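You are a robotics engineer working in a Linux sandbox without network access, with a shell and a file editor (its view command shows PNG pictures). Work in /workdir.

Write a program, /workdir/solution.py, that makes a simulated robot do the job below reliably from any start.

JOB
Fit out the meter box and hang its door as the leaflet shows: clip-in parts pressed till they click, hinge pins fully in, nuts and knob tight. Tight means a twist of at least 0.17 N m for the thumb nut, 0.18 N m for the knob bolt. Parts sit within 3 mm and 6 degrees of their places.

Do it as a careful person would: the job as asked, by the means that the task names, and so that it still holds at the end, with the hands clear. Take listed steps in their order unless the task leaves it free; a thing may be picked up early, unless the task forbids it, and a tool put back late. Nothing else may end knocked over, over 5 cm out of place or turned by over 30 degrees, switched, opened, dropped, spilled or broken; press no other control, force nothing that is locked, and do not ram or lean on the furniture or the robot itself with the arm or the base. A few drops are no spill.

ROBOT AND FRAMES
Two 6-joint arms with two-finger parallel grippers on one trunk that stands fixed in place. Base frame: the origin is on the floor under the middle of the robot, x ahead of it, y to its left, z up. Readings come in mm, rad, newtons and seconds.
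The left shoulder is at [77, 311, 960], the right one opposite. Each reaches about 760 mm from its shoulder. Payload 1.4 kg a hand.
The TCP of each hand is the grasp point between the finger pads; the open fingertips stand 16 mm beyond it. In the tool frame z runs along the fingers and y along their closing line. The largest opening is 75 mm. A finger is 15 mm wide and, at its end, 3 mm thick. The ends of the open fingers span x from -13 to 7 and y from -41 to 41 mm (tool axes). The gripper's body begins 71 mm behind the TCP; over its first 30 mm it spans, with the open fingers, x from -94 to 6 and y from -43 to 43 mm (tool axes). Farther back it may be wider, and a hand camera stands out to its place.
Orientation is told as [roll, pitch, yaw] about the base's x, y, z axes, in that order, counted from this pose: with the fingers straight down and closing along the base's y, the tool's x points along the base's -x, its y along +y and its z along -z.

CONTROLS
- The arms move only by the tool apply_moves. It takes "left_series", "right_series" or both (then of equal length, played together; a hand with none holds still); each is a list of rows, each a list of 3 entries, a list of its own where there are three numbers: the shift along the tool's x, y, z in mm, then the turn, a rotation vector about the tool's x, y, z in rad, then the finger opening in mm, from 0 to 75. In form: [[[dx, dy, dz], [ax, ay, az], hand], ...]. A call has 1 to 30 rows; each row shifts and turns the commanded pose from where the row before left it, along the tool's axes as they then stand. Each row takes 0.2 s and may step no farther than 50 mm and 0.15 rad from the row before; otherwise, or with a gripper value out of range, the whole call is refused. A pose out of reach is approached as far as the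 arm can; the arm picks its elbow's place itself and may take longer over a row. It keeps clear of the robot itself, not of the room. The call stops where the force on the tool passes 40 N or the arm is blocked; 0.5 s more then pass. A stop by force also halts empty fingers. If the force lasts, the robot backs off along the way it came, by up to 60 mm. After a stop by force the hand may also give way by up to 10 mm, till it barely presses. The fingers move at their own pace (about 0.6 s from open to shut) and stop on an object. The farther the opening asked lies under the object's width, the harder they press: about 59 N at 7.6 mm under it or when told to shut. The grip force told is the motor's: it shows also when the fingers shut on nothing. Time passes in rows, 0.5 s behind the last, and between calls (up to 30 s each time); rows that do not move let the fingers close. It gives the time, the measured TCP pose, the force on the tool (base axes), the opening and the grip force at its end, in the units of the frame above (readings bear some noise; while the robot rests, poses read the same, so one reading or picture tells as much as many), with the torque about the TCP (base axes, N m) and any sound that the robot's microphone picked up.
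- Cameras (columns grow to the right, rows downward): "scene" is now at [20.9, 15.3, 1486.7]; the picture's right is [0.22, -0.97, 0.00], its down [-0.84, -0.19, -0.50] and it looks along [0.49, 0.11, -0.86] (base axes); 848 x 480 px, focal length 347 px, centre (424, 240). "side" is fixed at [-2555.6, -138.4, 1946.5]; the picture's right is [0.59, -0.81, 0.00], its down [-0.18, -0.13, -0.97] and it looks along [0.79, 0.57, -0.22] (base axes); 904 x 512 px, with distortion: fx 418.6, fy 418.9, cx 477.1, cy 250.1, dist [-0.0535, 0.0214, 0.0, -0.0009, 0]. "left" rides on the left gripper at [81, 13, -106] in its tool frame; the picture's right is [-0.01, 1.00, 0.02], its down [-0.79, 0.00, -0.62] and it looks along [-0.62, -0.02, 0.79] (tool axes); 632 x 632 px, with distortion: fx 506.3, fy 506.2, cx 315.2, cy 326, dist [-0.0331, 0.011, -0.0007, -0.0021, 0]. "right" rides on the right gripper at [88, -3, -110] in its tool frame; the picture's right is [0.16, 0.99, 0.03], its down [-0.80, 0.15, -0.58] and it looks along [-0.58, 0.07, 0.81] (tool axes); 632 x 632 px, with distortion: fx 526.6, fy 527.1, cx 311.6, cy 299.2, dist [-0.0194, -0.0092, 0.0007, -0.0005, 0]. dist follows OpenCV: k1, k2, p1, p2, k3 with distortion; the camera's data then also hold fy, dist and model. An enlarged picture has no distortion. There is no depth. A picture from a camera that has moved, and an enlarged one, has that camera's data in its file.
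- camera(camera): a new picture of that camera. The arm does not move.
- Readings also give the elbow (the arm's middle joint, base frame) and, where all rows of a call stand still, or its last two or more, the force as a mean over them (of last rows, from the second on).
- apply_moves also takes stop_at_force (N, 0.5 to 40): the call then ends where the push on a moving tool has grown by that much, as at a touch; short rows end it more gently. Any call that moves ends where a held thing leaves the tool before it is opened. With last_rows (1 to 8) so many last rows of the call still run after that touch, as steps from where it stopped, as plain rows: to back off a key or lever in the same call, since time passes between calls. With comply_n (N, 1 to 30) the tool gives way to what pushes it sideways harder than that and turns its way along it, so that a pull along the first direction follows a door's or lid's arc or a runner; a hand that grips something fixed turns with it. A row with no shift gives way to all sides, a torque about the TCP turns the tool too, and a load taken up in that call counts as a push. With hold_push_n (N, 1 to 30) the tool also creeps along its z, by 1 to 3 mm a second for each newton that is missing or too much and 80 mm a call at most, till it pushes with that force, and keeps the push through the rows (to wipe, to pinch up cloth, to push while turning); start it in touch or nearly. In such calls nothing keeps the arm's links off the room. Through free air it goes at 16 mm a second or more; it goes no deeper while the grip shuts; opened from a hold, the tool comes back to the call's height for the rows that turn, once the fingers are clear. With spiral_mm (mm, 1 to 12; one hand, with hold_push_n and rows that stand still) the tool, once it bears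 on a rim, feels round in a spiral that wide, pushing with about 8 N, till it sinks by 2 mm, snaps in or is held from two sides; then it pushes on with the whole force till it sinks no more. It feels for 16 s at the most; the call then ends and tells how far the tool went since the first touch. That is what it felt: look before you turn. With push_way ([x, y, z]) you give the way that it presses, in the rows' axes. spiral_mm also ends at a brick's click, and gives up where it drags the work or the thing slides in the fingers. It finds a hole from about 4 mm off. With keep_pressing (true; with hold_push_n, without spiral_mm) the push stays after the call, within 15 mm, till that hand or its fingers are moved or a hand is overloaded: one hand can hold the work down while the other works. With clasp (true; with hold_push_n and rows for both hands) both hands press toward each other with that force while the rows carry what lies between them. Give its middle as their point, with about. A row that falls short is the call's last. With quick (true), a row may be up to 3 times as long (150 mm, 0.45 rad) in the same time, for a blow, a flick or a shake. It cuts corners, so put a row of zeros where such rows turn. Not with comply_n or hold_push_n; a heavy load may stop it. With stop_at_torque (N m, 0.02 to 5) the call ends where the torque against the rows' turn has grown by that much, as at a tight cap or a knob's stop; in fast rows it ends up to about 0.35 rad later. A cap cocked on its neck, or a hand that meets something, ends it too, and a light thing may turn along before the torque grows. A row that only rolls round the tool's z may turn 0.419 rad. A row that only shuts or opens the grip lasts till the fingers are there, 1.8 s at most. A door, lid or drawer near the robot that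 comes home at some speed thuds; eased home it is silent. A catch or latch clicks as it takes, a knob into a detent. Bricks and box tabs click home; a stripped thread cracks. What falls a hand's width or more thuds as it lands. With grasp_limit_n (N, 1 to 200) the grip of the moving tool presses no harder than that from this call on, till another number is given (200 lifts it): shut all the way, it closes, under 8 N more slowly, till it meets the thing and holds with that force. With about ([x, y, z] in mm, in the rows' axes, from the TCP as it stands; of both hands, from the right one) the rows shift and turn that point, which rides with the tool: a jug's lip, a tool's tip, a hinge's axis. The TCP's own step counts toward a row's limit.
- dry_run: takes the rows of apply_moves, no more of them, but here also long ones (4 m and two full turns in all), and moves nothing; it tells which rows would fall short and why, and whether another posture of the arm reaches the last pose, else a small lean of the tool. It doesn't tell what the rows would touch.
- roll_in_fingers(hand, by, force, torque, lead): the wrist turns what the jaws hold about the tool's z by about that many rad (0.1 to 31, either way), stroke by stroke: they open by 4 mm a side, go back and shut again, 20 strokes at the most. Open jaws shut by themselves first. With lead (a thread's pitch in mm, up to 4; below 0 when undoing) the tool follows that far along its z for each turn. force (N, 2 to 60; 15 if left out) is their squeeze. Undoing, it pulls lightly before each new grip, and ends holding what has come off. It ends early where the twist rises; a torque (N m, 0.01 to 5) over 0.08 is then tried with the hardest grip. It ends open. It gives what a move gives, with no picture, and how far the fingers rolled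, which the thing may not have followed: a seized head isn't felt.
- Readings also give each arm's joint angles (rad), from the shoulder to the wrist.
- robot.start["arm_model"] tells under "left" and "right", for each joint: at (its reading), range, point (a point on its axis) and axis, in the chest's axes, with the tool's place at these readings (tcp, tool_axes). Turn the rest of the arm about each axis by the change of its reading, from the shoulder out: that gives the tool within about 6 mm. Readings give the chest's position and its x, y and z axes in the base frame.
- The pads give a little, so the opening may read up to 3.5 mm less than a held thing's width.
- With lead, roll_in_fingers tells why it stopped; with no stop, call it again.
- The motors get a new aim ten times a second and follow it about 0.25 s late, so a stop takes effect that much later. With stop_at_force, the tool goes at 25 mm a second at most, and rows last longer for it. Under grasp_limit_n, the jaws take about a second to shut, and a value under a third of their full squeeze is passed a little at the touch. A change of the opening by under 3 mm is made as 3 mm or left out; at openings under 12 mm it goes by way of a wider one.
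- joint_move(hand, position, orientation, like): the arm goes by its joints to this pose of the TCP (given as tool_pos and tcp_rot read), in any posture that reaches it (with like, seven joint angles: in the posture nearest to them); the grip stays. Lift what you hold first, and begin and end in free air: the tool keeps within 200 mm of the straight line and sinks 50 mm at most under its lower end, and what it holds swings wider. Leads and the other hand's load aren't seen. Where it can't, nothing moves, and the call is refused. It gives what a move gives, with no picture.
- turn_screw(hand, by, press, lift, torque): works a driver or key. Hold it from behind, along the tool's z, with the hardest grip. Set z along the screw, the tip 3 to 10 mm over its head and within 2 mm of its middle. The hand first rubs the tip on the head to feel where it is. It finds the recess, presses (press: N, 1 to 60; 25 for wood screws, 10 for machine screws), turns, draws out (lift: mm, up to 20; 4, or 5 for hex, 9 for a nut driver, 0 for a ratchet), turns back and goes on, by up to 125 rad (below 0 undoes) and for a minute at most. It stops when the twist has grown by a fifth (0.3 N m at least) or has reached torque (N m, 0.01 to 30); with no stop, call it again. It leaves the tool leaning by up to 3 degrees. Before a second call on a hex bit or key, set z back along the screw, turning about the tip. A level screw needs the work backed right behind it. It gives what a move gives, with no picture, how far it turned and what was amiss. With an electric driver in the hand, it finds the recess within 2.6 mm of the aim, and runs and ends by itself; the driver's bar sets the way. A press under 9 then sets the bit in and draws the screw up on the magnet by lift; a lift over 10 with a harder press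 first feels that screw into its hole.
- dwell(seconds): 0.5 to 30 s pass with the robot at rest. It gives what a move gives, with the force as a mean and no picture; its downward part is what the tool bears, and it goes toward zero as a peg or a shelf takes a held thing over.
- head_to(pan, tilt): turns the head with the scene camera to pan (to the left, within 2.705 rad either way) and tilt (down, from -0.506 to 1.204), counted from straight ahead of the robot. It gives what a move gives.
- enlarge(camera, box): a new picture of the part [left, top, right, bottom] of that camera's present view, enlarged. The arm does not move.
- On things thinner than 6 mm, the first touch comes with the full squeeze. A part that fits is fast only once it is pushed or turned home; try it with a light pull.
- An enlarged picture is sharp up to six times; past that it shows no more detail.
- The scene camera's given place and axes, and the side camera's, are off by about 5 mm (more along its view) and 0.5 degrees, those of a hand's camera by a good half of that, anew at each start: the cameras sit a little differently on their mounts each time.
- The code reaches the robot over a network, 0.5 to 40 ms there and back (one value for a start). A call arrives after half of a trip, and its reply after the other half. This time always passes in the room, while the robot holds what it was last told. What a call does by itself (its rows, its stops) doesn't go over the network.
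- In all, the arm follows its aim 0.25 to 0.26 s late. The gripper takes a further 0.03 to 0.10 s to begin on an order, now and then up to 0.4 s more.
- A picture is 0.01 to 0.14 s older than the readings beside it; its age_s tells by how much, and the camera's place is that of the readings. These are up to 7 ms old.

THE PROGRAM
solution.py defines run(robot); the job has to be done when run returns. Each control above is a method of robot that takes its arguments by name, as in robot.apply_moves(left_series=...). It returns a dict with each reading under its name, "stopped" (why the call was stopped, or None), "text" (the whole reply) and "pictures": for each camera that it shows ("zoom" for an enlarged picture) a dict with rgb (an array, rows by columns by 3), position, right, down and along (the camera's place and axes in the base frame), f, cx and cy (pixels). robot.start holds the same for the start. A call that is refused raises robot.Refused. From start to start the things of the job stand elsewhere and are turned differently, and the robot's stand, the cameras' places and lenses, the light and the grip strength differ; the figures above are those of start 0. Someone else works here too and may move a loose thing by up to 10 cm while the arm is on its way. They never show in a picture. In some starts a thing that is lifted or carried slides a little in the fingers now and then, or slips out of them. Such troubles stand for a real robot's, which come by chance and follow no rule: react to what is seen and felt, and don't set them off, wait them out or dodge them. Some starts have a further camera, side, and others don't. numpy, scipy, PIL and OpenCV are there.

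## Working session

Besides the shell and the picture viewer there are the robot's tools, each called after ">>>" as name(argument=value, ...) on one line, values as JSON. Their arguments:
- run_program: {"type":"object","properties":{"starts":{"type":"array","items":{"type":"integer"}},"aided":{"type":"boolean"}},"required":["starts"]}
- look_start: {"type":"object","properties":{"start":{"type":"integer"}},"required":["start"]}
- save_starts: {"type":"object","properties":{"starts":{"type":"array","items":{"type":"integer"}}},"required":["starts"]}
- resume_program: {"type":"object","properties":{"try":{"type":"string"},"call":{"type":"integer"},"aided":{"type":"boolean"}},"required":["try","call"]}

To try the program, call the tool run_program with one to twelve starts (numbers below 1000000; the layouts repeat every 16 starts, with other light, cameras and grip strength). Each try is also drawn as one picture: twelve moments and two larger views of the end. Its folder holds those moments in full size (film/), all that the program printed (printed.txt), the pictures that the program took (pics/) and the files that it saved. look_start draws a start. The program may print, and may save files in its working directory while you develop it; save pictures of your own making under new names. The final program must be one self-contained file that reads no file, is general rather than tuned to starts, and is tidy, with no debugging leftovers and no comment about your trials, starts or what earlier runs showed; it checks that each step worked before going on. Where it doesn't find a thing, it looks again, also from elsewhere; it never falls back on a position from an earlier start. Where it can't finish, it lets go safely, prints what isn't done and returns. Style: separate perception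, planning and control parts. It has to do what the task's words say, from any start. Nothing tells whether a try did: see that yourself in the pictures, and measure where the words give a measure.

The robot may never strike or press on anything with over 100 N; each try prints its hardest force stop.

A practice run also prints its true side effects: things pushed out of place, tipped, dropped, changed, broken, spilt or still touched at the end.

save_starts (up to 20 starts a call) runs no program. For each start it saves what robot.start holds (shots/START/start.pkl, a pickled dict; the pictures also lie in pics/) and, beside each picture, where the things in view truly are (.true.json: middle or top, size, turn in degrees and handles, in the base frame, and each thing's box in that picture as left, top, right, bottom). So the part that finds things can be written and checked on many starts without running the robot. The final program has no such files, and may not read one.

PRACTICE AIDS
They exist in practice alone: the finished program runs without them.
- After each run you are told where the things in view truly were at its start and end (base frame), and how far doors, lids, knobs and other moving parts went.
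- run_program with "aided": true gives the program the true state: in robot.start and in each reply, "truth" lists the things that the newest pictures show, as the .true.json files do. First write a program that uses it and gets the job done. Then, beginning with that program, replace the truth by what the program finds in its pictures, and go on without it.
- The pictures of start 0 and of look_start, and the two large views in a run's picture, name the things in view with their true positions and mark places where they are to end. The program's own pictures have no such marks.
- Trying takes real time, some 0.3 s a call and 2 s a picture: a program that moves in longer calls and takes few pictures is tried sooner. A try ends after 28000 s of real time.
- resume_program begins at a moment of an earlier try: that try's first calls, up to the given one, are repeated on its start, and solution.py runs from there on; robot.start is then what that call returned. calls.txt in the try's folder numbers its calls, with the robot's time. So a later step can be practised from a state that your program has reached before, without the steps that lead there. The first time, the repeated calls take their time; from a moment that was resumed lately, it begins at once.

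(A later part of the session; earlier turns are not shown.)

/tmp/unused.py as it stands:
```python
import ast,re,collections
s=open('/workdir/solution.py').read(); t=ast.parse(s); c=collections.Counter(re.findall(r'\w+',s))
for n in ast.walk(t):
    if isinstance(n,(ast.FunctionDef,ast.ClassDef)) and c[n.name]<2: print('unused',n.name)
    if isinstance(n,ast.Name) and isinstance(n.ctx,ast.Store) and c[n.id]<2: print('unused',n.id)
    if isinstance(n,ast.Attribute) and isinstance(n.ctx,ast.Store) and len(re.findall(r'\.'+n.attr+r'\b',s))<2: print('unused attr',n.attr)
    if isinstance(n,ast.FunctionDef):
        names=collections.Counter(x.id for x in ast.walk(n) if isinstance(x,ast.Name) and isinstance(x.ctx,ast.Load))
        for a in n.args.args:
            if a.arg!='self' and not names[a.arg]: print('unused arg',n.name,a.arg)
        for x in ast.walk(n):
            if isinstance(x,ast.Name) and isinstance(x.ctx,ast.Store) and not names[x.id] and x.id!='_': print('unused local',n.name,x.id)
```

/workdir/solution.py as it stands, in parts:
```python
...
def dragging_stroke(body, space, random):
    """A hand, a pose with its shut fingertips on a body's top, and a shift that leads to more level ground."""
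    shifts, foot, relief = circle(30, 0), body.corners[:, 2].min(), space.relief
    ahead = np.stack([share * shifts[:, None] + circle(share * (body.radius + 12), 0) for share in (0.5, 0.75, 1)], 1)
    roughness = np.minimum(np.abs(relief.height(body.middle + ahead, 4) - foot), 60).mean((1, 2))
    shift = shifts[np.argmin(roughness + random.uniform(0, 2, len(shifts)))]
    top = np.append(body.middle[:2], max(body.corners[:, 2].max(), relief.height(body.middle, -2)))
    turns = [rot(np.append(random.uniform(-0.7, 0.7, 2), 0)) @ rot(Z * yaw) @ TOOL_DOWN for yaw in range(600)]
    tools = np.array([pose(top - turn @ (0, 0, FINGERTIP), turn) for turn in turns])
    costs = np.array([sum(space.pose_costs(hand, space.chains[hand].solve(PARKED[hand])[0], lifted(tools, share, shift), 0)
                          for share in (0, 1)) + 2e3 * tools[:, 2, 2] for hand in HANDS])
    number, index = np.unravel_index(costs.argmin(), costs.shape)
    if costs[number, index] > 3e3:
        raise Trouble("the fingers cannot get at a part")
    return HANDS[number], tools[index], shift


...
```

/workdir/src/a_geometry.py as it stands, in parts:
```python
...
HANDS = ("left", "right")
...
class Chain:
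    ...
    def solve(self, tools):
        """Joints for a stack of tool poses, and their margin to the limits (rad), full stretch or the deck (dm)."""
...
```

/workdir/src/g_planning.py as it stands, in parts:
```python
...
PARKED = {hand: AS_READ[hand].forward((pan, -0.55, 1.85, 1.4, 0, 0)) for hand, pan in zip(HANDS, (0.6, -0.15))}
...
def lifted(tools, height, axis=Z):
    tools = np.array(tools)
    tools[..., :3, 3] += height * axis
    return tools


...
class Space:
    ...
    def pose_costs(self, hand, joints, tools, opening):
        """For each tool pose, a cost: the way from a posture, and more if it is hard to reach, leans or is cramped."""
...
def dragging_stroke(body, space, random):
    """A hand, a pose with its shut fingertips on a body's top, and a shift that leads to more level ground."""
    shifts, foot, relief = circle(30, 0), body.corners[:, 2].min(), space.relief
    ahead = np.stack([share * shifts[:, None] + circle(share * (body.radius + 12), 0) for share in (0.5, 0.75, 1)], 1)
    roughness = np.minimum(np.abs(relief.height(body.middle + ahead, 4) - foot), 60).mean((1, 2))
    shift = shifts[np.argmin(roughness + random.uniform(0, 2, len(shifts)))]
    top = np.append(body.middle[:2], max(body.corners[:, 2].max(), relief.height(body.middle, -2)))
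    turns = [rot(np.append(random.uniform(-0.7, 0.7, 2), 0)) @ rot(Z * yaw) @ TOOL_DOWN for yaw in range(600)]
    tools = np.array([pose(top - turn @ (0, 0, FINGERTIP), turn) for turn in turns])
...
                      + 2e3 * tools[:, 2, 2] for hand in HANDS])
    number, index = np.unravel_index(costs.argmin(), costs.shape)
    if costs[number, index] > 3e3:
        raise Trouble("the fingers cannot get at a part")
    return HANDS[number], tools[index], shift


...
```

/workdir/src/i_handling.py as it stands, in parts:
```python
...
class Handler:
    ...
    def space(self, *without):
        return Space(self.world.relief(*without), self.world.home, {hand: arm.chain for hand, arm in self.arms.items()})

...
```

```bash
cd /workdir && PYTHONPATH=. python3 - <<'E'
from tools.ed import *
sub('src/g_planning.py','''    costs = np.array([sum(space.pose_costs(hand, space.chains[hand].solve(PARKED[hand])[0], lifted(tools, share, shift), 0)
                          for share in (0, 1)) + 2e3 * tools[:, 2, 2] for hand in HANDS])
''','''    parked = {hand: space.chains[hand].solve(PARKED[hand])[0] for hand in HANDS}
    costs = np.array([sum(space.pose_costs(hand, parked[hand], lifted(tools, share, shift), 0) for share in (0, 1))
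                      + 2e3 * tools[:, 2, 2] for hand in HANDS])
''',1)
E
awk 'length>120 {print FILENAME": "FNR": "length}' src/*.py; cat src/g_planning.py
```

```text
# ======================================================================================
# Planning: grasps, places to set a part down between grasps, and ways through the air.
# ======================================================================================

HOVER, STROKE_STEP, STROKE_PLAY = 28.0, 7.5 * DEG, 12.0
PARKED = {hand: AS_READ[hand].forward((pan, -0.55, 1.85, 1.4, 0, 0)) for hand, pan in zip(HANDS, (0.6, -0.15))}
WORKING_DISTANCE, LONGEST_PULL = 470.0, 150.0
WALL_GRIPS, WALL_CONTACT = (-98, 98), {True: (FINGER_FRONT, 0, -18), False: (-6, 0, FINGERTIP)}
HIDING_PLACES = (-300, -70, 0), (-70, -70, 0), (-80, 125, 0), (80, 125, 0), (70, -70, 0), (300, -70, 0)
Grasp = collections.namedtuple("Grasp", "hand tool width")
Transfer = collections.namedtuple("Transfer", "grasp place final")


def touches(body, tool, balls, shifts):
    """For each shift of the tool, whether the balls that ride on it touch a body."""
    return (body.distance(apply(tool, balls[:, :3]) + np.asarray(shifts)[:, None]) <= balls[:, 3]).any(1)


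@functools.lru_cache(maxsize=None)
def grasp_table(kind, scale):
    """All sound grasps on a kind: the tool's poses in the part's frame, the widths and how poorly each holds.

    The same list is repeated for each turn that leaves the part alike.
    """
    body, rows, folds = Body(kind.shape, np.eye(4), scale), [], len(kind.alike)
    grid = np.array(list(itertools.product(np.linspace(-0.45, 0.45, 10), repeat=2)))
    for hold in kind.holds:
        along, height, width, middle = cross(hold.across, hold.up), hold.height, hold.width * scale, hold.middle * scale
        face = middle + grid @ np.array([along * min(hold.length, 30), hold.up * height]) * scale
        angles = np.arange(0, 360 / (folds if hold.across is Z else 1), 7.5) * DEG
        balls, ways_round = gripper_balls(round(width + 2)), (1,) if folds > 1 and hold.up is Z else (1, -1)
        for angle, way, depth in itertools.product(angles, ways_round, (0, 2, 4, 6.5, 10)):
            rotation = frame(way * hold.across, math.sin(angle) * along - math.cos(angle) * hold.up)
            tool = pose(middle - rotation @ (0, 0, FINGERTIP - depth), rotation)
            x, _, z = apply(inverse(tool), face).T
            on_pad = (z < FINGERTIP) & (z > -5) & (x < FINGER_FRONT) & (x > -6 - 0.5 * (FINGERTIP - z))
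            area = on_pad.mean() * min(hold.length, 30) * height
            if area > 25 and not touches(body, tool, balls, [0 * Z])[0]:
                misses = np.array([X, -X, Z]) @ rotation.T
                cramped = sum(touches(body, tool, balls, length * misses).any() for length in (1.5, 3))
                scant = ramp(area, min(0.95 * hold.length * height, 150), 25)
                rows.append((tool, width, 2.5 * (cramped + scant) + 2 * (hold.across is Z)))
    tools, widths, flaws = map(np.array, zip(*rows))
    return (kind.alike[:, None] @ tools).reshape(-1, 4, 4), *np.tile([widths, flaws], len(kind.alike))


def lifted(tools, height, axis=Z):
    tools = np.array(tools)
    tools[..., :3, 3] += height * axis
    return tools


def way_out(tool):
    """The steepest way up that runs along the fingers' pads."""
    return unit(Z - tool[2, 1] * tool[:3, 1])


def pressing_pose(body, tool, opening):
    """From a grasp on a body, the pose in which the fingertips stand on its top, and the point where they do."""
    axis = body.pose[:3, 2]
    edge = np.clip(-60 * axis @ tool[:3, 0], -FINGER_FRONT, FINGER_FRONT), 0, FINGERTIP
    along = unit(cross(tool[:3, 1], axis))
    tool = shifted(tool, along * ((body.pose[:3, 3] - apply(tool, edge)) @ along))
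    shifts = np.arange(45, -1, -0.25)[:, None] * axis
    tool = shifted(tool, shifts[touches(body, tool, gripper_balls(round(opening)), shifts).argmax()])
    return tool, apply(tool, edge)


def room_within(home, points):
    """How far points keep from the leaflet, the wall at the bench's end, and the robot's deck and trunk."""
    x, y, z = np.moveaxis(home.local(points), -1, 0)
    room = np.minimum(np.maximum(BOARD_Y[1] + 12 + 0.2 * z - y, np.abs(x) - 300), 610 - x)
    x, y, z = np.moveaxis(points, -1, 0)
    deck, trunk = np.maximum(x - 175, z - 860), np.hypot(x - 60, np.maximum(np.abs(y) - 300, 0)) - 60
    return np.minimum.reduce([room, deck, trunk])


class Space:
    """The room that the hands have: over the relief and within the bounds."""

    MARGINS = (0, 1, 2, 3, 4, 6, 8, 11, 15, 19, 24, 30, 38, 48)

    def __init__(self, relief, home, chains):
        self.relief, self.home, self.chains = relief, home, chains

    def balls(self, hand, opening, load=None):
        balls = gripper_balls(round(opening), self.chains[hand].camera).copy()
        balls[:, 3] += 0.015 * np.linalg.norm(balls[:, ::2] - (0, FINGERTIP), axis=1)
        if load is None:
            return balls
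        points = load.world(load.shape.points[thin_out(len(load.shape.points), 200)])
        return np.vstack([balls, np.column_stack([points, np.zeros(len(points))])])

    def clearance(self, tools, balls, steps=(-2, 0, 1, 2, 3, 5)):
        """For each tool pose, how far the balls keep from the relief (up to the last step), and from the bounds."""
        points = (balls[:, :3] @ np.swapaxes(tools[:, :3, :3], 1, 2) + tools[:, None, :3, 3]).astype(np.float32)
        cells, free = self.relief.cells(points), np.full(points.shape[:2], -999.0, np.float32)
        over = points[..., 2] - balls[:, 3].astype(np.float32) - np.float32(self.relief.bench)
        for step in steps:
            margins = np.abs(np.subtract.outer(balls[:, 3] + step, self.MARGINS)).argmin(1)
            for number in np.unique(margins):
                some = np.flatnonzero(margins == number)
                heights = self.relief.grown(self.MARGINS[number]).ravel()[cells[:, some]]
                free[:, some] = np.maximum(free[:, some], np.minimum(over[:, some] - heights / np.float32(10), step))
        return np.column_stack([free.min(1), (room_within(self.home, points) - balls[:, 3]).min(1)])

    def blindness(self, hand, tools, target, rod=0 * Z):
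        """For each tool pose, from 0 to 1, how badly the hand's camera sees a point, or a rod's length there."""
        to_eyes = tools[:, :3, :3] @ self.chains[hand].camera + tools[:, :3, 3] - target
        rays = target + np.linspace(0.08, 0.9, 50)[:, None, None] * to_eyes
        hidden = ramp((self.relief.height(rays, 1) - rays[..., 2]).max(0), -2, 4)
        grazing, end_on = ramp(unit(to_eyes)[:, 2], 0.45, 0.1), ramp(np.abs(unit(to_eyes) @ rod), 0.7, 1.0)
        return np.maximum.reduce([hidden, grazing, end_on])

    def route(self, hand, start, goal, opening, load=None):
        """Joint waypoints from one posture to another, by the lowest way that keeps clear."""
        chain, balls, steps = self.chains[hand], self.balls(hand, opening, load), (0, 3, 6, 12)
        ends = np.array([chain.forward(start), chain.forward(goal)])
        at_ends = self.clearance(ends, balls, steps)
        best, least = None, math.inf
        for between in detours(chain, ends):
            corners = [start, *between, goal]
            path = np.vstack([np.linspace(a, b, 2 + int(sweep(b - a) / 14)) for a, b in zip(corners, corners[1:])])
            tools, deck_room = chain.forward(path), chain.deck_room(path)
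            away = np.linalg.norm(tools[:, None, :3, 3] - ends[:, :3, 3], axis=2)
            needed = np.minimum((at_ends - 2.5 + 0.15 * np.maximum(away - 60, 0)[..., None]).min(1), 11)
            deck_lack = min(*deck_room[[0, -1]], 16) - 2 - deck_room.min()
            lack = max((needed - self.clearance(tools, balls, steps)).max(), deck_lack)
            if lack < least:
                best, least = corners, lack
            if lack <= 0:
                break
        return best if least < 8 else None

    def pose_costs(self, hand, joints, tools, opening):
        """For each tool pose, a cost: the way from a posture, and more if it is hard to reach, leans or is cramped."""
        postures, margins = self.chains[hand].solve(tools)
        costs = np.array([sweep(posture - joints) for posture in postures]) + 2e4 * np.maximum(0.16 - margins, 0)
        costs += 1e3 * ramp(tools[:, 2, 2], -0.5, 0)
        free, some = np.full(len(tools), -np.inf), np.argsort(costs)[:200]
        free[some] = self.clearance(tools[some], self.balls(hand, opening)).min(1)
        return costs + 400 * np.maximum(2 - free, 0)

    def roomy_opening(self, hand, tool, width):
        """A wide opening for a grasp that still leaves the fingers room, and that room."""
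        openings = [min(width + spare, 75) for spare in (5, 7, 9, 12, 16)]
        rooms = [self.clearance(tool[None], self.balls(hand, opening)).min() for opening in openings]
        return max(zip(openings, rooms), key=lambda pair: 0.3 * pair[0] + min(3 * pair[1], pair[1], 4.0))


def detours(chain, ends):
    """Postures to pass through between two tool poses: none, then ever higher ones, and nearer to the robot."""
    yield []
    for rise, back in sorted(itertools.product((0, 20, 45, 75, 110, 150), (0, 50, 110)), key=sum):
        height = ends[:, 2, 3].max() + rise
        ups = [chain.reach_for(lifted(end, (height - end[2, 3]) * share)) for end in ends for share in (0.5, 1)]
        backs = [chain.reach_for(shifted(chain.forward(up), -back * X)) for up in ups[1::2] if back]
        yield [ups[0], ups[1], *backs, ups[3], ups[2]]


class Planner:
    """Finds the cheapest chain of picks and puts that takes a part from where it lies to one of some places."""

    PICK_COST = 4.0

    def __init__(self, kind, scale, space, failed=()):
        self.tools, self.widths, flaws = grasp_table(kind, scale)
        self.space, self.middle, self.folds = space, kind.shape.middle * scale, len(kind.alike)
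        self.slender = kind is PIN
        self.flaws = flaws + np.random.default_rng(len(failed)).uniform(0, len(failed), (2, len(flaws)))
        for grasp in failed:
            unlike = (((self.tools[:, 2] - grasp.tool[2]) / [0.3, 0.3, 0.3, 4]) ** 2).sum(1)
            self.flaws[HANDS.index(grasp.hand)] += 2 * np.exp(-unlike) * (self.widths == grasp.width)

    def _reach_costs(self, place, approach):
        """For each hand and grasp, the cost of the postures at a place and at the start of the approach to it."""
        tools = place @ self.tools
        costs = np.full((2, len(tools)), np.inf)
        some = np.flatnonzero(tools[:, 2, 2] < -0.1)
        lean = np.arccos(-tools[some, 2, 2].clip(-1, 1))
        lean = lean ** 2 + 3 * ramp(lean, 0.95, 1.45)
        for number, hand in enumerate(HANDS):
            if norm(place[:2, 3] - ARM_BASE[hand][:2]) < 820:
                there, before = self.space.chains[hand].solve([tools[some], lifted(tools[some], 1, approach)])[1]
                margin = np.minimum(there, before + 0.02)
                costs[number, some] = np.where(margin > 0.09, 2 * ramp(margin, 0.25, 0.09) + lean, np.inf)
        return costs

    def _crowding_costs(self, place, costs, spare):
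        """Adds the costs of coming close to things, with the fingers opened by `spare`, and of a poor view."""
        for (number, hand), width in itertools.product(enumerate(HANDS), np.unique(self.widths)):
            some = np.flatnonzero(np.isfinite(costs[number]) & (self.widths == width))
            balls = self.space.balls(hand, min(width + spare, 75))
            if len(some):
                costs[number, some], before = np.inf, costs[number].copy()
                some = some[self.space.clearance(place @ self.tools[some], balls[::-5], (0,)).min(1) >= 0]
                tools, spot = place @ self.tools[some], apply(place, self.middle) + 5 * Z
                free = self.space.clearance(tools, balls).min(1)
                blind = self.space.blindness(hand, lifted(tools, 15), spot, self.slender * place[:3, 2])
                costs[number, some] = before[some] + np.where(free > 0, 4 * ramp(free, 4.5, 0) ** 2, np.inf) + 6 * blind
        return costs

    def first_transfer(self, start, goals, stops, approach):
        """The first pick and put of the best chain, or None.

        `stops` are places where the part may be set down; the goals are come at from a shift of `approach`.
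        """
        places, approaches = [start, *goals, *stops], [HOVER * Z] + [approach] * len(goals) + [HOVER * Z] * len(stops)
        costs = np.array([self._reach_costs(*pair) for pair in zip(places, approaches)]) + self.flaws / 2
        tilts = np.abs((np.array(places)[:, None, 2, :3] * self.tools[:, :3, 1]).sum(-1))
        costs[0] += np.where(tilts[0] < 0.65, 6 * tilts[0] ** 2, np.inf)
        costs[1 + len(goals):] += np.where(tilts[1 + len(goals):, None] < 0.1, 0, np.inf)
        by_turn, checked = costs.reshape(len(places), 2, self.folds, -1), set()
        while True:
            chain = self._cheapest_chain(by_turn.min(2).reshape(len(places), -1), len(goals))
            if not chain:
                return None
            fresh = {0, *(place for _, place in chain)} - checked
            if not fresh:
                number, index = divmod(chain[0][0], by_turn.shape[3])
                pick, put = self.tools[index::by_turn.shape[3]][by_turn[[0, chain[0][1]], number, :, index].argmin(1)]
                grasp = Grasp(HANDS[number], pick, self.widths[index])
                return Transfer(grasp, places[chain[0][1]] @ put @ inverse(pick), len(chain) == 1)
            for place in fresh:
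                self._crowding_costs(places[place], costs[place], 5 if 0 < place <= len(goals) else 7)
            checked |= fresh

    def _cheapest_chain(self, costs, goal_count):
        """Pairs of grasp and place that lead from place 0 to a goal."""
        to_go = np.full(len(costs), np.inf)
        to_go[1:1 + goal_count] = 0
        stages = []
        for _ in range(4):
            onward = costs + to_go[:, None]
            totals = costs + onward.min(0) + self.PICK_COST
            to_go = totals.min(1)
            stages.append((to_go[0], totals.argmin(1), onward))
            to_go[0] = np.inf
            if min(stage[0] for stage in stages) < to_go.min() + self.PICK_COST:
                break
        length = int(np.argmin([stage[0] for stage in stages]))
        chain, place = [], 0
        for _, grasps, onward in stages[length::-1] if np.isfinite(stages[length][0]) else []:
            chain.append((grasps[place], int(onward[:, grasps[place]].argmin())))
            place = chain[-1][1]
        return chain


def turning_stroke(kind, scale, place, space):
    """The best hand, and its tool's poses through one clockwise stroke, to turn a part about its upright axis."""
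    tools, widths, flaws = grasp_table(kind, scale)
    some = (tools[:, 0, 1] > 0.999) & (tools[:, 2, 2] < -0.6) & (flaws < flaws.min() + 1.2)
    count = round(2 * math.pi / STROKE_STEP)
    turns = place @ np.array([pose(rotation=rot(-Z * k * STROKE_STEP)) for k in range(count)])
    best, most = None, -math.inf
    for hand, (tool, flaw) in itertools.product(HANDS, zip(tools[some], flaws[some])):
        poses = turns @ tool
        good = space.chains[hand].solve([poses, lifted(poses, 15)])[1].min(0) > 0.13
        if good.sum() > 4:
            good[good] = space.clearance(poses[good], space.balls(hand, widths[0] + STROKE_PLAY)).min(1) > 0.9
            lengths = [min(np.argmin(np.append(np.roll(good, -first), False)), 25) for first in range(count)]
            first = int(np.argmax(lengths))
            merit = math.log(lengths[first] + 1) - 0.7 * flaw - 2.0 * math.acos(max(-tool[2, 2], 0) - 1e-9)
            if lengths[first] > 4 and merit > most:
                best, most = (hand, np.roll(poses, -first, 0)[:lengths[first]], widths[0]), merit
    return best


def dragging_stroke(body, space, random):
    """A hand, a pose with its shut fingertips on a body's top, and a shift that leads to more level ground."""
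    shifts, foot, relief = circle(30, 0), body.corners[:, 2].min(), space.relief
    ahead = np.stack([share * shifts[:, None] + circle(share * (body.radius + 12), 0) for share in (0.5, 0.75, 1)], 1)
    roughness = np.minimum(np.abs(relief.height(body.middle + ahead, 4) - foot), 60).mean((1, 2))
    shift = shifts[np.argmin(roughness + random.uniform(0, 2, len(shifts)))]
    top = np.append(body.middle[:2], max(body.corners[:, 2].max(), relief.height(body.middle, -2)))
    turns = [rot(np.append(random.uniform(-0.7, 0.7, 2), 0)) @ rot(Z * yaw) @ TOOL_DOWN for yaw in range(600)]
    tools = np.array([pose(top - turn @ (0, 0, FINGERTIP), turn) for turn in turns])
    parked = {hand: space.chains[hand].solve(PARKED[hand])[0] for hand in HANDS}
    costs = np.array([sum(space.pose_costs(hand, parked[hand], lifted(tools, share, shift), 0) for share in (0, 1))
                      + 2e3 * tools[:, 2, 2] for hand in HANDS])
    number, index = np.unravel_index(costs.argmin(), costs.shape)
    if costs[number, index] > 3e3:
        raise Trouble("the fingers cannot get at a part")
    return HANDS[number], tools[index], shift


def next_aim(tries, blur, capture):
    """Where to aim across a seat, given pairs of an earlier aim and the spot where the part then came to a stop.

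    The seat is sought near its middle, farther along the `blur` of the line of sight, and more than `capture` away
    from the spots tried in vain.
    """
    if not tries:
        return np.zeros(3)
    aims, stops = np.swapaxes(tries, 0, 1)
    spots = np.array(list(itertools.product(*[np.linspace(-5, 5, 41)] * 2, [0])))
    spread_out = np.sum(spots @ np.linalg.inv(np.eye(3) + np.outer(blur, blur)) * spots, 1)
    untried = np.prod(1 - 0.75 * np.exp(-np.sum((spots[:, None] - stops) ** 2, 2) / capture ** 2), 1)
    return spots[np.argmax(np.exp(-spread_out / 2) * untried)] - (stops - aims).clip(-3, 3).sum(0) / (len(aims) + 2)


def resting_places(kind, box, relief, near, stands=None):
    """Ways to set a part down on free spots of the board: before each arm, between them and near a point."""
    top = box.world((0, 0, BOARD_TOP))[2]
    flat = np.abs(relief.bench + relief.grown(0) / 10 - top) < 1
    room = cv2.distanceTransform(flat.astype(np.uint8), cv2.DIST_L2, 3)[::4, ::4]
    spots = np.moveaxis(np.indices(room.shape), 0, -1) * 4 + relief.CORNER
    radius = kind.shape.radius * box.scale
    places = []
    for wish in ((450, 250), (400, 110), (340, 0), (400, -110), (450, -250), near[:2]):
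        cost = np.linalg.norm(spots - wish, axis=2) - 6 * np.minimum(room, radius + 30) + 1e4 * (room < radius + 4)
        best = np.unravel_index(cost.argmin(), cost.shape)
        if cost[best] > 5e3 or any(norm(place[:2, 3] - spots[best]) < 40 for place in places):
            continue
        for rest, yaw in itertools.product(stands or kind.stands, np.arange(0, 360, 30)):
            if abs(rest[2, 2]) > 0.9 and yaw * len(kind.alike) >= 360:
                continue
            body = Body(kind.shape, pose(rotation=rot(Z * yaw * DEG) @ rest), box.scale)
            places.append(shifted(body.pose, np.append(spots[best] - body.middle[:2], top - body.corners[:, 2].min())))
    return places


def wide_resting_places(kind, box, home, relief):
    """Ways to lay the fuse board or the door down so that it lies firm: on the board, or across the box's rim."""
    corners = kind.shape.pieces[0].corners[:4] * box.scale
    outline = np.vstack([np.linspace(a, b, int(norm(b - a) / 3)) for a, b in zip(corners, np.roll(corners, -1, 0))])
    inside = np.vstack([outline[::4] * share for share in np.linspace(0.1, 1, 10)])
    sole = outline.clip(corners[0] + (9, 9, 0), corners[2] - (9, 9, 0))
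    spots = np.array(list(itertools.product(range(350, 651, 30), range(-450, 541, 30), [0])))
    places = []
    for yaw, level in itertools.product(np.arange(0, 180, 15) * DEG + yaw_of(box.pose), (BOARD_TOP, RIM)):
        turn, height = rot(Z * yaw), box.world((0, 0, level))[2]
        tops = relief.height(spots[:, None] + inside @ turn.T, 8).max(1)
        for spot in spots[np.abs(tops - height) < 1]:
            feet = spot + sole @ turn.T
            feet = feet[relief.height(feet, 1) > height - 1, :2].astype(np.float32)
            if len(feet) > 2 and cv2.pointPolygonTest(cv2.convexHull(feet), spot[:2].tolist(), True) > 22:
                if room_within(home, spot + outline @ turn.T + height * Z).min() > 5:
                    places += [pose(spot + height * Z, turn @ rot(Z * half)) for half in (0, math.pi)]
    return places


def wall_pose(chain, box, x, pulling):
    """A pose in which the shut fingers hook behind the box's front wall, or else point at its face."""
    spot = box.world((x, -100.4, RIM) if pulling else (x, -102, 30))
    outward = unit(chain.outward(spot) + (0 if pulling else 2) * box.pose[:3, 1])
    angles = np.array(list(itertools.product(np.arange(0.1, 0.9, 0.03), [0]) if pulling
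                           else itertools.product(np.arange(0.66, 1.1, 0.03), np.arange(0, 0.9, 0.1))))
    turns = [rot(math.copysign(slant, x) * Z) @ frame(-box.pose[:3, 0], math.sin(lean) * outward - math.cos(lean) * Z)
             for lean, slant in angles]
    tools = [pose(spot - turn @ WALL_CONTACT[pulling], turn) for turn in turns]
    margins = chain.solve([tools, lifted(tools, 20)])[1].min(0)
    return tools[np.argmax(np.minimum(margins, 0.14) - 0.01 * np.abs(angles - (0 if pulling else 0.9, 0)).sum(1))]


def viewing_poses(mount, box, spot, distance):
    """Many tool poses from which a hand's camera looks at a spot from about a distance, and from a safe height."""
    random, tools = np.random.default_rng(0), []
    for _ in range(2500):
        rotation = rot(Z * random.uniform(-1.9, 1.9)) @ rot(np.append(random.uniform(-0.6, 0.6, 2), 0)) @ TOOL_DOWN
        sight = apply(mount, distance * random.uniform((-0.1, -0.1, 0.8), (0.1, 0.1, 1.2)) - 35 * Y)
        tools.append(pose(spot - rotation @ sight, rotation))
    return np.array([tool for tool in tools if tool[2, 3] > box.world((0, 0, RIM))[2] + 0.5 * distance - 85])


def unlike_postures(chain, tools, count):
    """Of the tool poses that are well within reach, up to so many postures that are as unlike as can be."""
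    joints, margins = chain.solve(tools.reshape(-1, 4, 4))
    joints, chosen = joints[margins > 0.22], []
    for _ in range(min(count, len(joints))):
        turns = joints[:, None] - (chosen or [np.median(joints, 0)])
        distances = np.linalg.norm(turns * [2, 2, 1, 1, 1, 0.5], axis=2)
        chosen.append(joints[distances.min(1).argmax() if chosen else distances.argmin()])
    return chosen
```

```bash
cd /workdir && cat src/f_world.py; ls /tmp/unused.py tools
```

```text
# ======================================================================================
# Perception, part 4: the state of the bench.
# ======================================================================================

HEAD_PAN, HEAD_TILT, TILE = 0.08, 0.92, np.array([159, 90])
SURE, LIKELY, POSSIBLE = 0.2, 0.1, -0.03
KIT = ((DOOR, 1), (FUSE_BOARD, 1), (METER, 1), (WINDOW, 1), (KNOB, 1), (SWITCH, 1), (COVER, 1), (CARRIER, 3), (LINK, 1),
       (CABLE_GROMMET, 2), (EARTH_GROMMET, 1), (NUT, 2), (PIN, 2))


class Trouble(Exception):
    """Something was not found, or an action did not come out as it should."""


class Stuck(Trouble):
    """A part could not be lifted."""


class Part:
    """One part of the kit: where it is (None while that is not known) and the step that has fitted it, if any.

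    It is `elusive` from a fall or a vain look on, till it is seen from close by. `trace` is where it was last known
    to be, `blanks` are the spots where it was then sought in vain, and `hunch` is the best doubtful guess at it.
    `balks` counts the times that no grasp would do for it.
    """

    def __init__(self, kind):
        self.kind, self.failed_grasps, self.balks, self.elusive, self.blanks = kind, [], 0, False, []
        self.body = self.fitted = self.trace = self.hunch = None

    def lose(self):
        self.body, self.trace, self.hunch = None, self.trace if self.elusive else self.body, None

    def settle(self, body):
        self.body, self.elusive, self.blanks = body, False, []

    def doubt(self, body):
        """How much it speaks against a guess that it lies far from the trace, or at a blank."""
        far = ramp(norm((body.middle - self.trace.middle)[:2]), 130, 350) if self.trace else 0
        return 0.15 * far + 0.15 * sum(norm(body.middle - blank) < 20 for blank in self.blanks)


def jig_of(box):
    """The box, and the board and the pins' rack that it is joined to."""
    return [box, Body(BOARD, box.pose, box.scale), Body(RACK_SHAPE, box.pose, box.scale)]


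def fit_jig(view, box, across, along, lean, turn):
    """Fits the jig to a view, given the doubts across and along the line of sight, in its lean and in its turn."""
    doubt = spread([across, across, along], 0, frame(Y, box.middle - view.eye)) + spread(0, [lean, lean, turn])
    return align([view], jig_of(box), doubt, limit=1200)


def guess_box(view):
    """Where the box most likely stands in a view of the whole bench."""
    places = itertools.product(range(450, 771, 80), range(-240, 321, 80), range(-105, -74, 5))
    hits = [slide(view, Body(BOX, pose((x, y, 765), rot(Z * yaw * DEG)), 0.96), 14) for x, y, yaw in places]
    boxes = [box.at(shifted(box.pose, farther * unit(box.middle - view.eye)))
             for _, box in sorted(hits, key=lambda hit: -hit[0])[:6] for farther in (-50, -25, 0, 25, 50)]
    fit, box = max(((fit_jig(view, box, 5, 14, 0.01, 0.04), box) for box in boxes), key=lambda pair: pair[0].score)
    return box.at(fit.motion @ box.pose)


class World:
    """Keeps track of the box on its board and of the parts, by the head's and the hands' cameras."""

    def __init__(self, robot):
        self.robot, self.parts, self.home, self.greys = robot, [], None, {}
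        start = robot.start
        self.calibration = Calibration({
            hand: inverse(pose_from_reading(start[hand + "_tool_pos"], start[hand + "_tcp_rot"]))
            @ camera_pose(start["pictures"][hand]) for hand in HANDS})

    @property
    def box(self):
        return self.calibration.box

    @property
    def jig(self):
        return jig_of(self.box)

    def bodies(self, *without):
        return self.jig + [part.body for part in self.parts if part.body and part not in without]

    def relief(self, *without):
        return bench_relief(self.home, self.bodies(*without))

    def whole_view(self):
        return View(self.robot.camera(camera="scene")["pictures"]["scene"])

    def scene_view(self, points):
        """A sharp view from the head of the region round some points."""
        pixels = self.overview.project(points)
        low, high = np.clip([pixels.min(0) - 6, pixels.max(0) + 6], 0, self.overview.size)
        counts = np.maximum(np.ceil((high - low) / (TILE - 1)), 1).astype(int)
        first = np.clip((low + high - counts * (TILE - 1)) / 2, 0, None).astype(int)
        corners = [np.minimum(first + index * (TILE - 1), self.overview.size - TILE) for index in np.ndindex(*counts)]
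        tiles = [self.robot.enlarge(camera="scene", box=[*c.tolist(), *(c + TILE).tolist()]) for c in corners]
        return View(stitch([tile["pictures"]["zoom"] for tile in tiles]), self.calibration.mount("scene"))

    def hand_view(self, arm):
        reply = self.robot.camera(camera=arm.hand)
        picture = reply["pictures"][arm.hand]
        arm.listen(reply)
        arm.note_pose(camera_pose(picture) @ inverse(self.calibration.mounts[arm.hand]))
        view = View(picture, arm.tool @ self.calibration.mount(arm.hand))
        view.blockers = [Body(gripper_shape(round(arm.width)), arm.tool)] + ([arm.held] if arm.part else [])
        return view

    def find_box(self):
        """Turns the head to the bench and finds the box."""
        for pan, tilt in ((0, 0), (0.12, -0.05), (-0.12, 0.05)):
            self.robot.head_to(pan=HEAD_PAN + pan, tilt=HEAD_TILT + tilt)
            view = self.overview = self.whole_view()
            self.calibration.mounts["scene"] = view.pose
            box = self.calibration.box = guess_box(view)
            sharp = self.scene_view(self.jig[1].corners)
            box = box.at(fit_jig(sharp.reduced(2), box, 1.5, 5, 0.008, 0.004).motion @ box.pose)
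            fit = fit_jig(sharp, box, 2, 2, 0.004, 0.004)
            if fit.score > 0.3:
                twist = pose_twist(fit.motion @ box.pose @ inverse(self.box.pose), fit.pivot)
                fit = Fit(twist, fit.pivot, fit.score, fit.information, fit.samples)
                return self.calibration.learn(self._among_jig("scene"), sharp, fit, spread(0.3, 0.001))
        raise Trouble("the box was not found")

    def _among_jig(self, camera, arm=None):
        """A function that gives a camera's pose among the jig's bodies as they now stand, by the filter's state."""
        then = self.box

        def place():
            now, eye = self.box, (arm.tool if arm else np.eye(4)) @ self.calibration.mount(camera)
            return then.place(pose(now.local(eye[:3, 3]), now.pose[:3, :3].T @ eye[:3, :3]))

        return place

    def sight_fingers(self, arm, view):
        """Learns from the empty fingers' outline how the camera sits on the hand."""
        view = copy.copy(view)
        view.pose, view.blockers = self.calibration.mount(arm.hand), []
        return self.calibration.observe(lambda: self.calibration.mount(arm.hand), view,
                                        [Body(gripper_shape(round(arm.width, 1)), np.eye(4))], np.zeros(3),
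                                        spread(0.3, 0.01), 0.35)

    def sight(self, arm, view, pivot, least=0.3):
        """Learns from the things in a hand's view where the hand is. Tells whether they were recognised."""
        self.calibration.wander(arm.hand, 30)
        camera = self._among_jig(arm.hand, arm)
        view.move_to(camera())
        firm, loose = self._firm_and_loose()
        return self.calibration.observe(camera, view, firm, pivot, spread(0.15, 0.001), least, loose).score >= least

    def sight_part(self, arm, view, part):
        """Corrects a lying part's place, and the hand's height over it, from a view. Tells whether it was there."""
        body, near = part.body, [other for other in self.bodies(part) if other.distance(part.body.middle) < 200]
        turn = min(3.0 / body.radius, 0.1)
        doubt, least = spread([2.2, 2.2, 0.5], [0.25 * turn, 0.25 * turn, 0.8 * turn]), part.kind.least_score
        eye = view.pose
        fit = self.calibration.observe(self._among_jig(arm.hand, arm), view, [body], body.middle, doubt, least, near)
        if fit.score >= least:
            twist = pose_twist(view.pose @ inverse(eye) @ fit.motion, body.middle)
            twist = np.linalg.solve(fit.information + np.linalg.inv(doubt @ doubt.T), fit.information @ twist)
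            part.body = body.at(twist_pose(twist, body.middle) @ body.pose)
        return fit.score >= least

    def sight_attitude(self, arm, view, part):
        """Corrects which way up a grommet or nut lies, since all ways look much alike. Tells whether it was right."""
        rival = part.kind.rests is ROUND_RESTS and self.finder(view, arm.hand).rival(
            part.kind, part.body, self.bodies(part), self.relief(part))
        part.body = rival or part.body
        return not rival

    def sight_depth(self, view, part, axis=Z):
        """Corrects how deep a part sits in its seat. Tells whether it is seen there, or None if the seat is hidden."""
        doubt = spread([0.8, 0.8, 2.5], [0.005, 0.005, 0.22 if part.kind.round else 0.005], frame(X + Y, axis))
        fit = align([view], [part.body], doubt, None, self.bodies(part))
        if fit.samples < 25:
            return None
        if fit.score > part.kind.least_score:
            part.body = part.body.at(shifted(part.body.pose, axis * (fit.twist[:3] @ axis)))
        return fit.score > part.kind.least_score

    def sight_load(self, arm, view, doubt):
        """Corrects how a part sits in the fingers: by about the doubt, or farther if it has plainly slid.

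        Tells whether the view, as far as it shows the part, agrees.
        """
        tool, held, least = arm.tool, arm.held, arm.part.kind.least_score
        view = copy.copy(view)
        view.blockers = view.blockers[:1]
        lever = {PIN: 400, CABLE_GROMMET: 60, EARTH_GROMMET: 60}.get(arm.part.kind, min(held.radius, 22))

        def fit_within(shift):
            across = spread([shift, min(shift, 0.6), 0.15 * shift ** 2], 0, frame(tool[:3, 1], held.middle - view.eye))
            pivoting = min(shift / lever, 0.12)
            turn = spread(0, np.minimum(pivoting * np.array([0.5, 1, 0.5]), [0.012, 1, 0.012]), tool)
            return align([view], [held], across + turn, apply(tool, PAD_MIDDLE), self.bodies(), 200)

        near, far = fit_within(doubt), fit_within(4.0)
        fit = near if near.score > max(least, far.score - (0.2 if doubt < 1 else 0.12)) else far
        if fit.score > least and near.samples > 40:
            place = inverse(tool) @ fit.motion @ held.pose
            aside = apply(place, arm.pinched)[1]
            arm.load = held.at(shifted(place, (np.clip(aside, -1, 1) - aside) * Y))
        return fit.score > least or near.samples <= 40

    def take_stock(self):
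        """Fixes the box's place as known and finds all the parts."""
        self.calibration.settle("box", "scene")
        box = self.home = self.box
        self.overview.pose = self.calibration.mount("scene")
        self.parts = [Part(kind) for kind, count in KIT for _ in range(count)]
        racked = [part for part in self.parts if part.kind in (KNOB, PIN)]
        for part, place in zip(racked, (KNOB_IN_RACK, *PINS_IN_RACK)):
            part.body = Body(part.kind.shape, box.place(place), box.scale)
        self.survey()

    def move_jig(self, motion):
        """Notes that the board has slid, with all that is on it."""
        self.calibration.box = self.box.at(motion @ self.box.pose)
        for part in self.parts:
            part.body = part.body and part.body.at(motion @ part.body.pose)

    def track_jig(self, doubt=3.0):
        """Finds from the head how far the board has slid, unless a large part that has fallen hides the box."""
        def found(share):
            firm, loose = self._firm_and_loose()
            level = spread([share, min(share, 15), 0], [0, 0, min(share, 20) / 250])
            fit = (align_widely(view, firm, level, self.box.middle, loose) if share > 5
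                   else align([view], firm, level, self.box.middle, loose, limit=1200))
            if fit.score > 0.3:
                self.move_jig(twist_pose(fit.twist * [1, 1, 0, 0, 0, 1], fit.pivot))
            return fit.score > 0.3

        for doubt in (doubt, 50.0):
            view = self.scene_view(self.jig[1].corners if doubt > 5 else self.box.corners)
            if found(doubt) and (doubt <= 5 or found(2.0)):
                return
        if all(part.body for part in self.parts if part.kind.large):
            raise Trouble("the box is not seen where it should be")

    def _firm_and_loose(self):
        return (self.jig + [part.body for part in self.parts if part.body and part.fitted],
                [part.body for part in self.parts if part.body and not part.fitted])

    def finder(self, view, camera):
        return Finder(view, self.box, self.home, self.greys[camera])

    def note_grey(self, view, camera):
        """Notes, from a view of the empty box, how steel looks to a camera."""
        pixels = view.project(self.box.world(np.random.default_rng(0).uniform(BOX.low, BOX.high, (400, 3))))
        seen = view.shows(pixels)
        for body in view.blockers:
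            seen &= ~body.hides(view.at_height(pixels, self.box.pose[2, 3]), view.eye)
        if camera not in self.greys and seen.sum() > 100:
            self.greys[camera] = np.median(view.rgb[tuple(pixels[seen, ::-1].astype(int).T)], axis=0)

    def survey(self):
        """Looks over the whole bench for the parts whose place is not known, or that have left it."""
        area = rectangle(2 * BENCH_HALF, (BENCH_FRONT - 10, BOARD_Y[1] + 70), BOARD_TOP)
        view = self.scene_view(np.vstack([self.box.world(area), self.home.world(area)]))
        self.note_grey(view, "scene")
        finder, earlier = self.finder(view, "scene"), collections.defaultdict(list)
        for part in self.parts:
            if part.body and not part.fitted:
                guess = finder.recheck(part.kind, part.body, self.bodies(part))
                part.body = guess.body
                if guess.score < part.kind.least_score + SURE:
                    part.lose()
                    earlier[part.kind].append(guess)
        for margin in (SURE, POSSIBLE):
            self.find_missing(finder, margin, earlier)

    def find_missing(self, finder, margin=LIKELY, earlier=None):
        """Takes the guesses for missing parts whose score lies by a margin over the least one."""
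        for kind in dict.fromkeys(part.kind for part in self.parts if not part.body):
            missing = [part for part in self.parts if part.kind is kind and not part.body]
            small = [part for part in self.parts if not (part.fitted or part.kind.large)]
            ground = self.relief() if any(part.elusive for part in missing) else self.relief(*small)
            guesses = finder.find(kind, missing, self.bodies(), ground, earlier[kind] if earlier else ())
            for part, guess in zip(sorted(missing, key=lambda part: part.elusive), guesses):
                if guess.score > kind.least_score + (max(margin, LIKELY) if part.elusive else margin):
                    part.body = guess.body
                elif guess.score > (part.hunch.score if part.hunch else 0.1):
                    part.hunch = guess
/tmp/unused.py

tools:
a_batch.py
a_body.py
a_boxes.py
a_cal.py
a_err.py
a_err2.py
a_err3.py
a_fric.py
a_fric2.py
a_lin.py
a_reach.py
a_sights.py
b_att.py
b_door.py
b_flip.py
b_home.py
b_load.py
b_load2.py
b_load3.py
b_pin.py
b_pin2.py
b_pin3.py
b_pin4.py
b_pin5.py
b_piv.py
b_shove.py
c_box.py
c_grip.py
c_grip2.py
c_jig.py
c_parts.py
c_rack.py
c_rest.py
c_scale.py
c_small.py
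calib.py
d_box.py
d_box2.py
d_drop.py
d_find.py
d_plan.py
d_plan2.py
dbg.py
dbg2.py
ed.py
entry.py
l.sh
lt.py
p.py
pecks.sh
pic.py
pinlog.py
q.py
raw_pin.py
rel.py
scn.py
sheet.py
sim_aim.py
slants.py
state.py
t1.py
t2.py
tr.py
z_dbg.py
zoom.py
```

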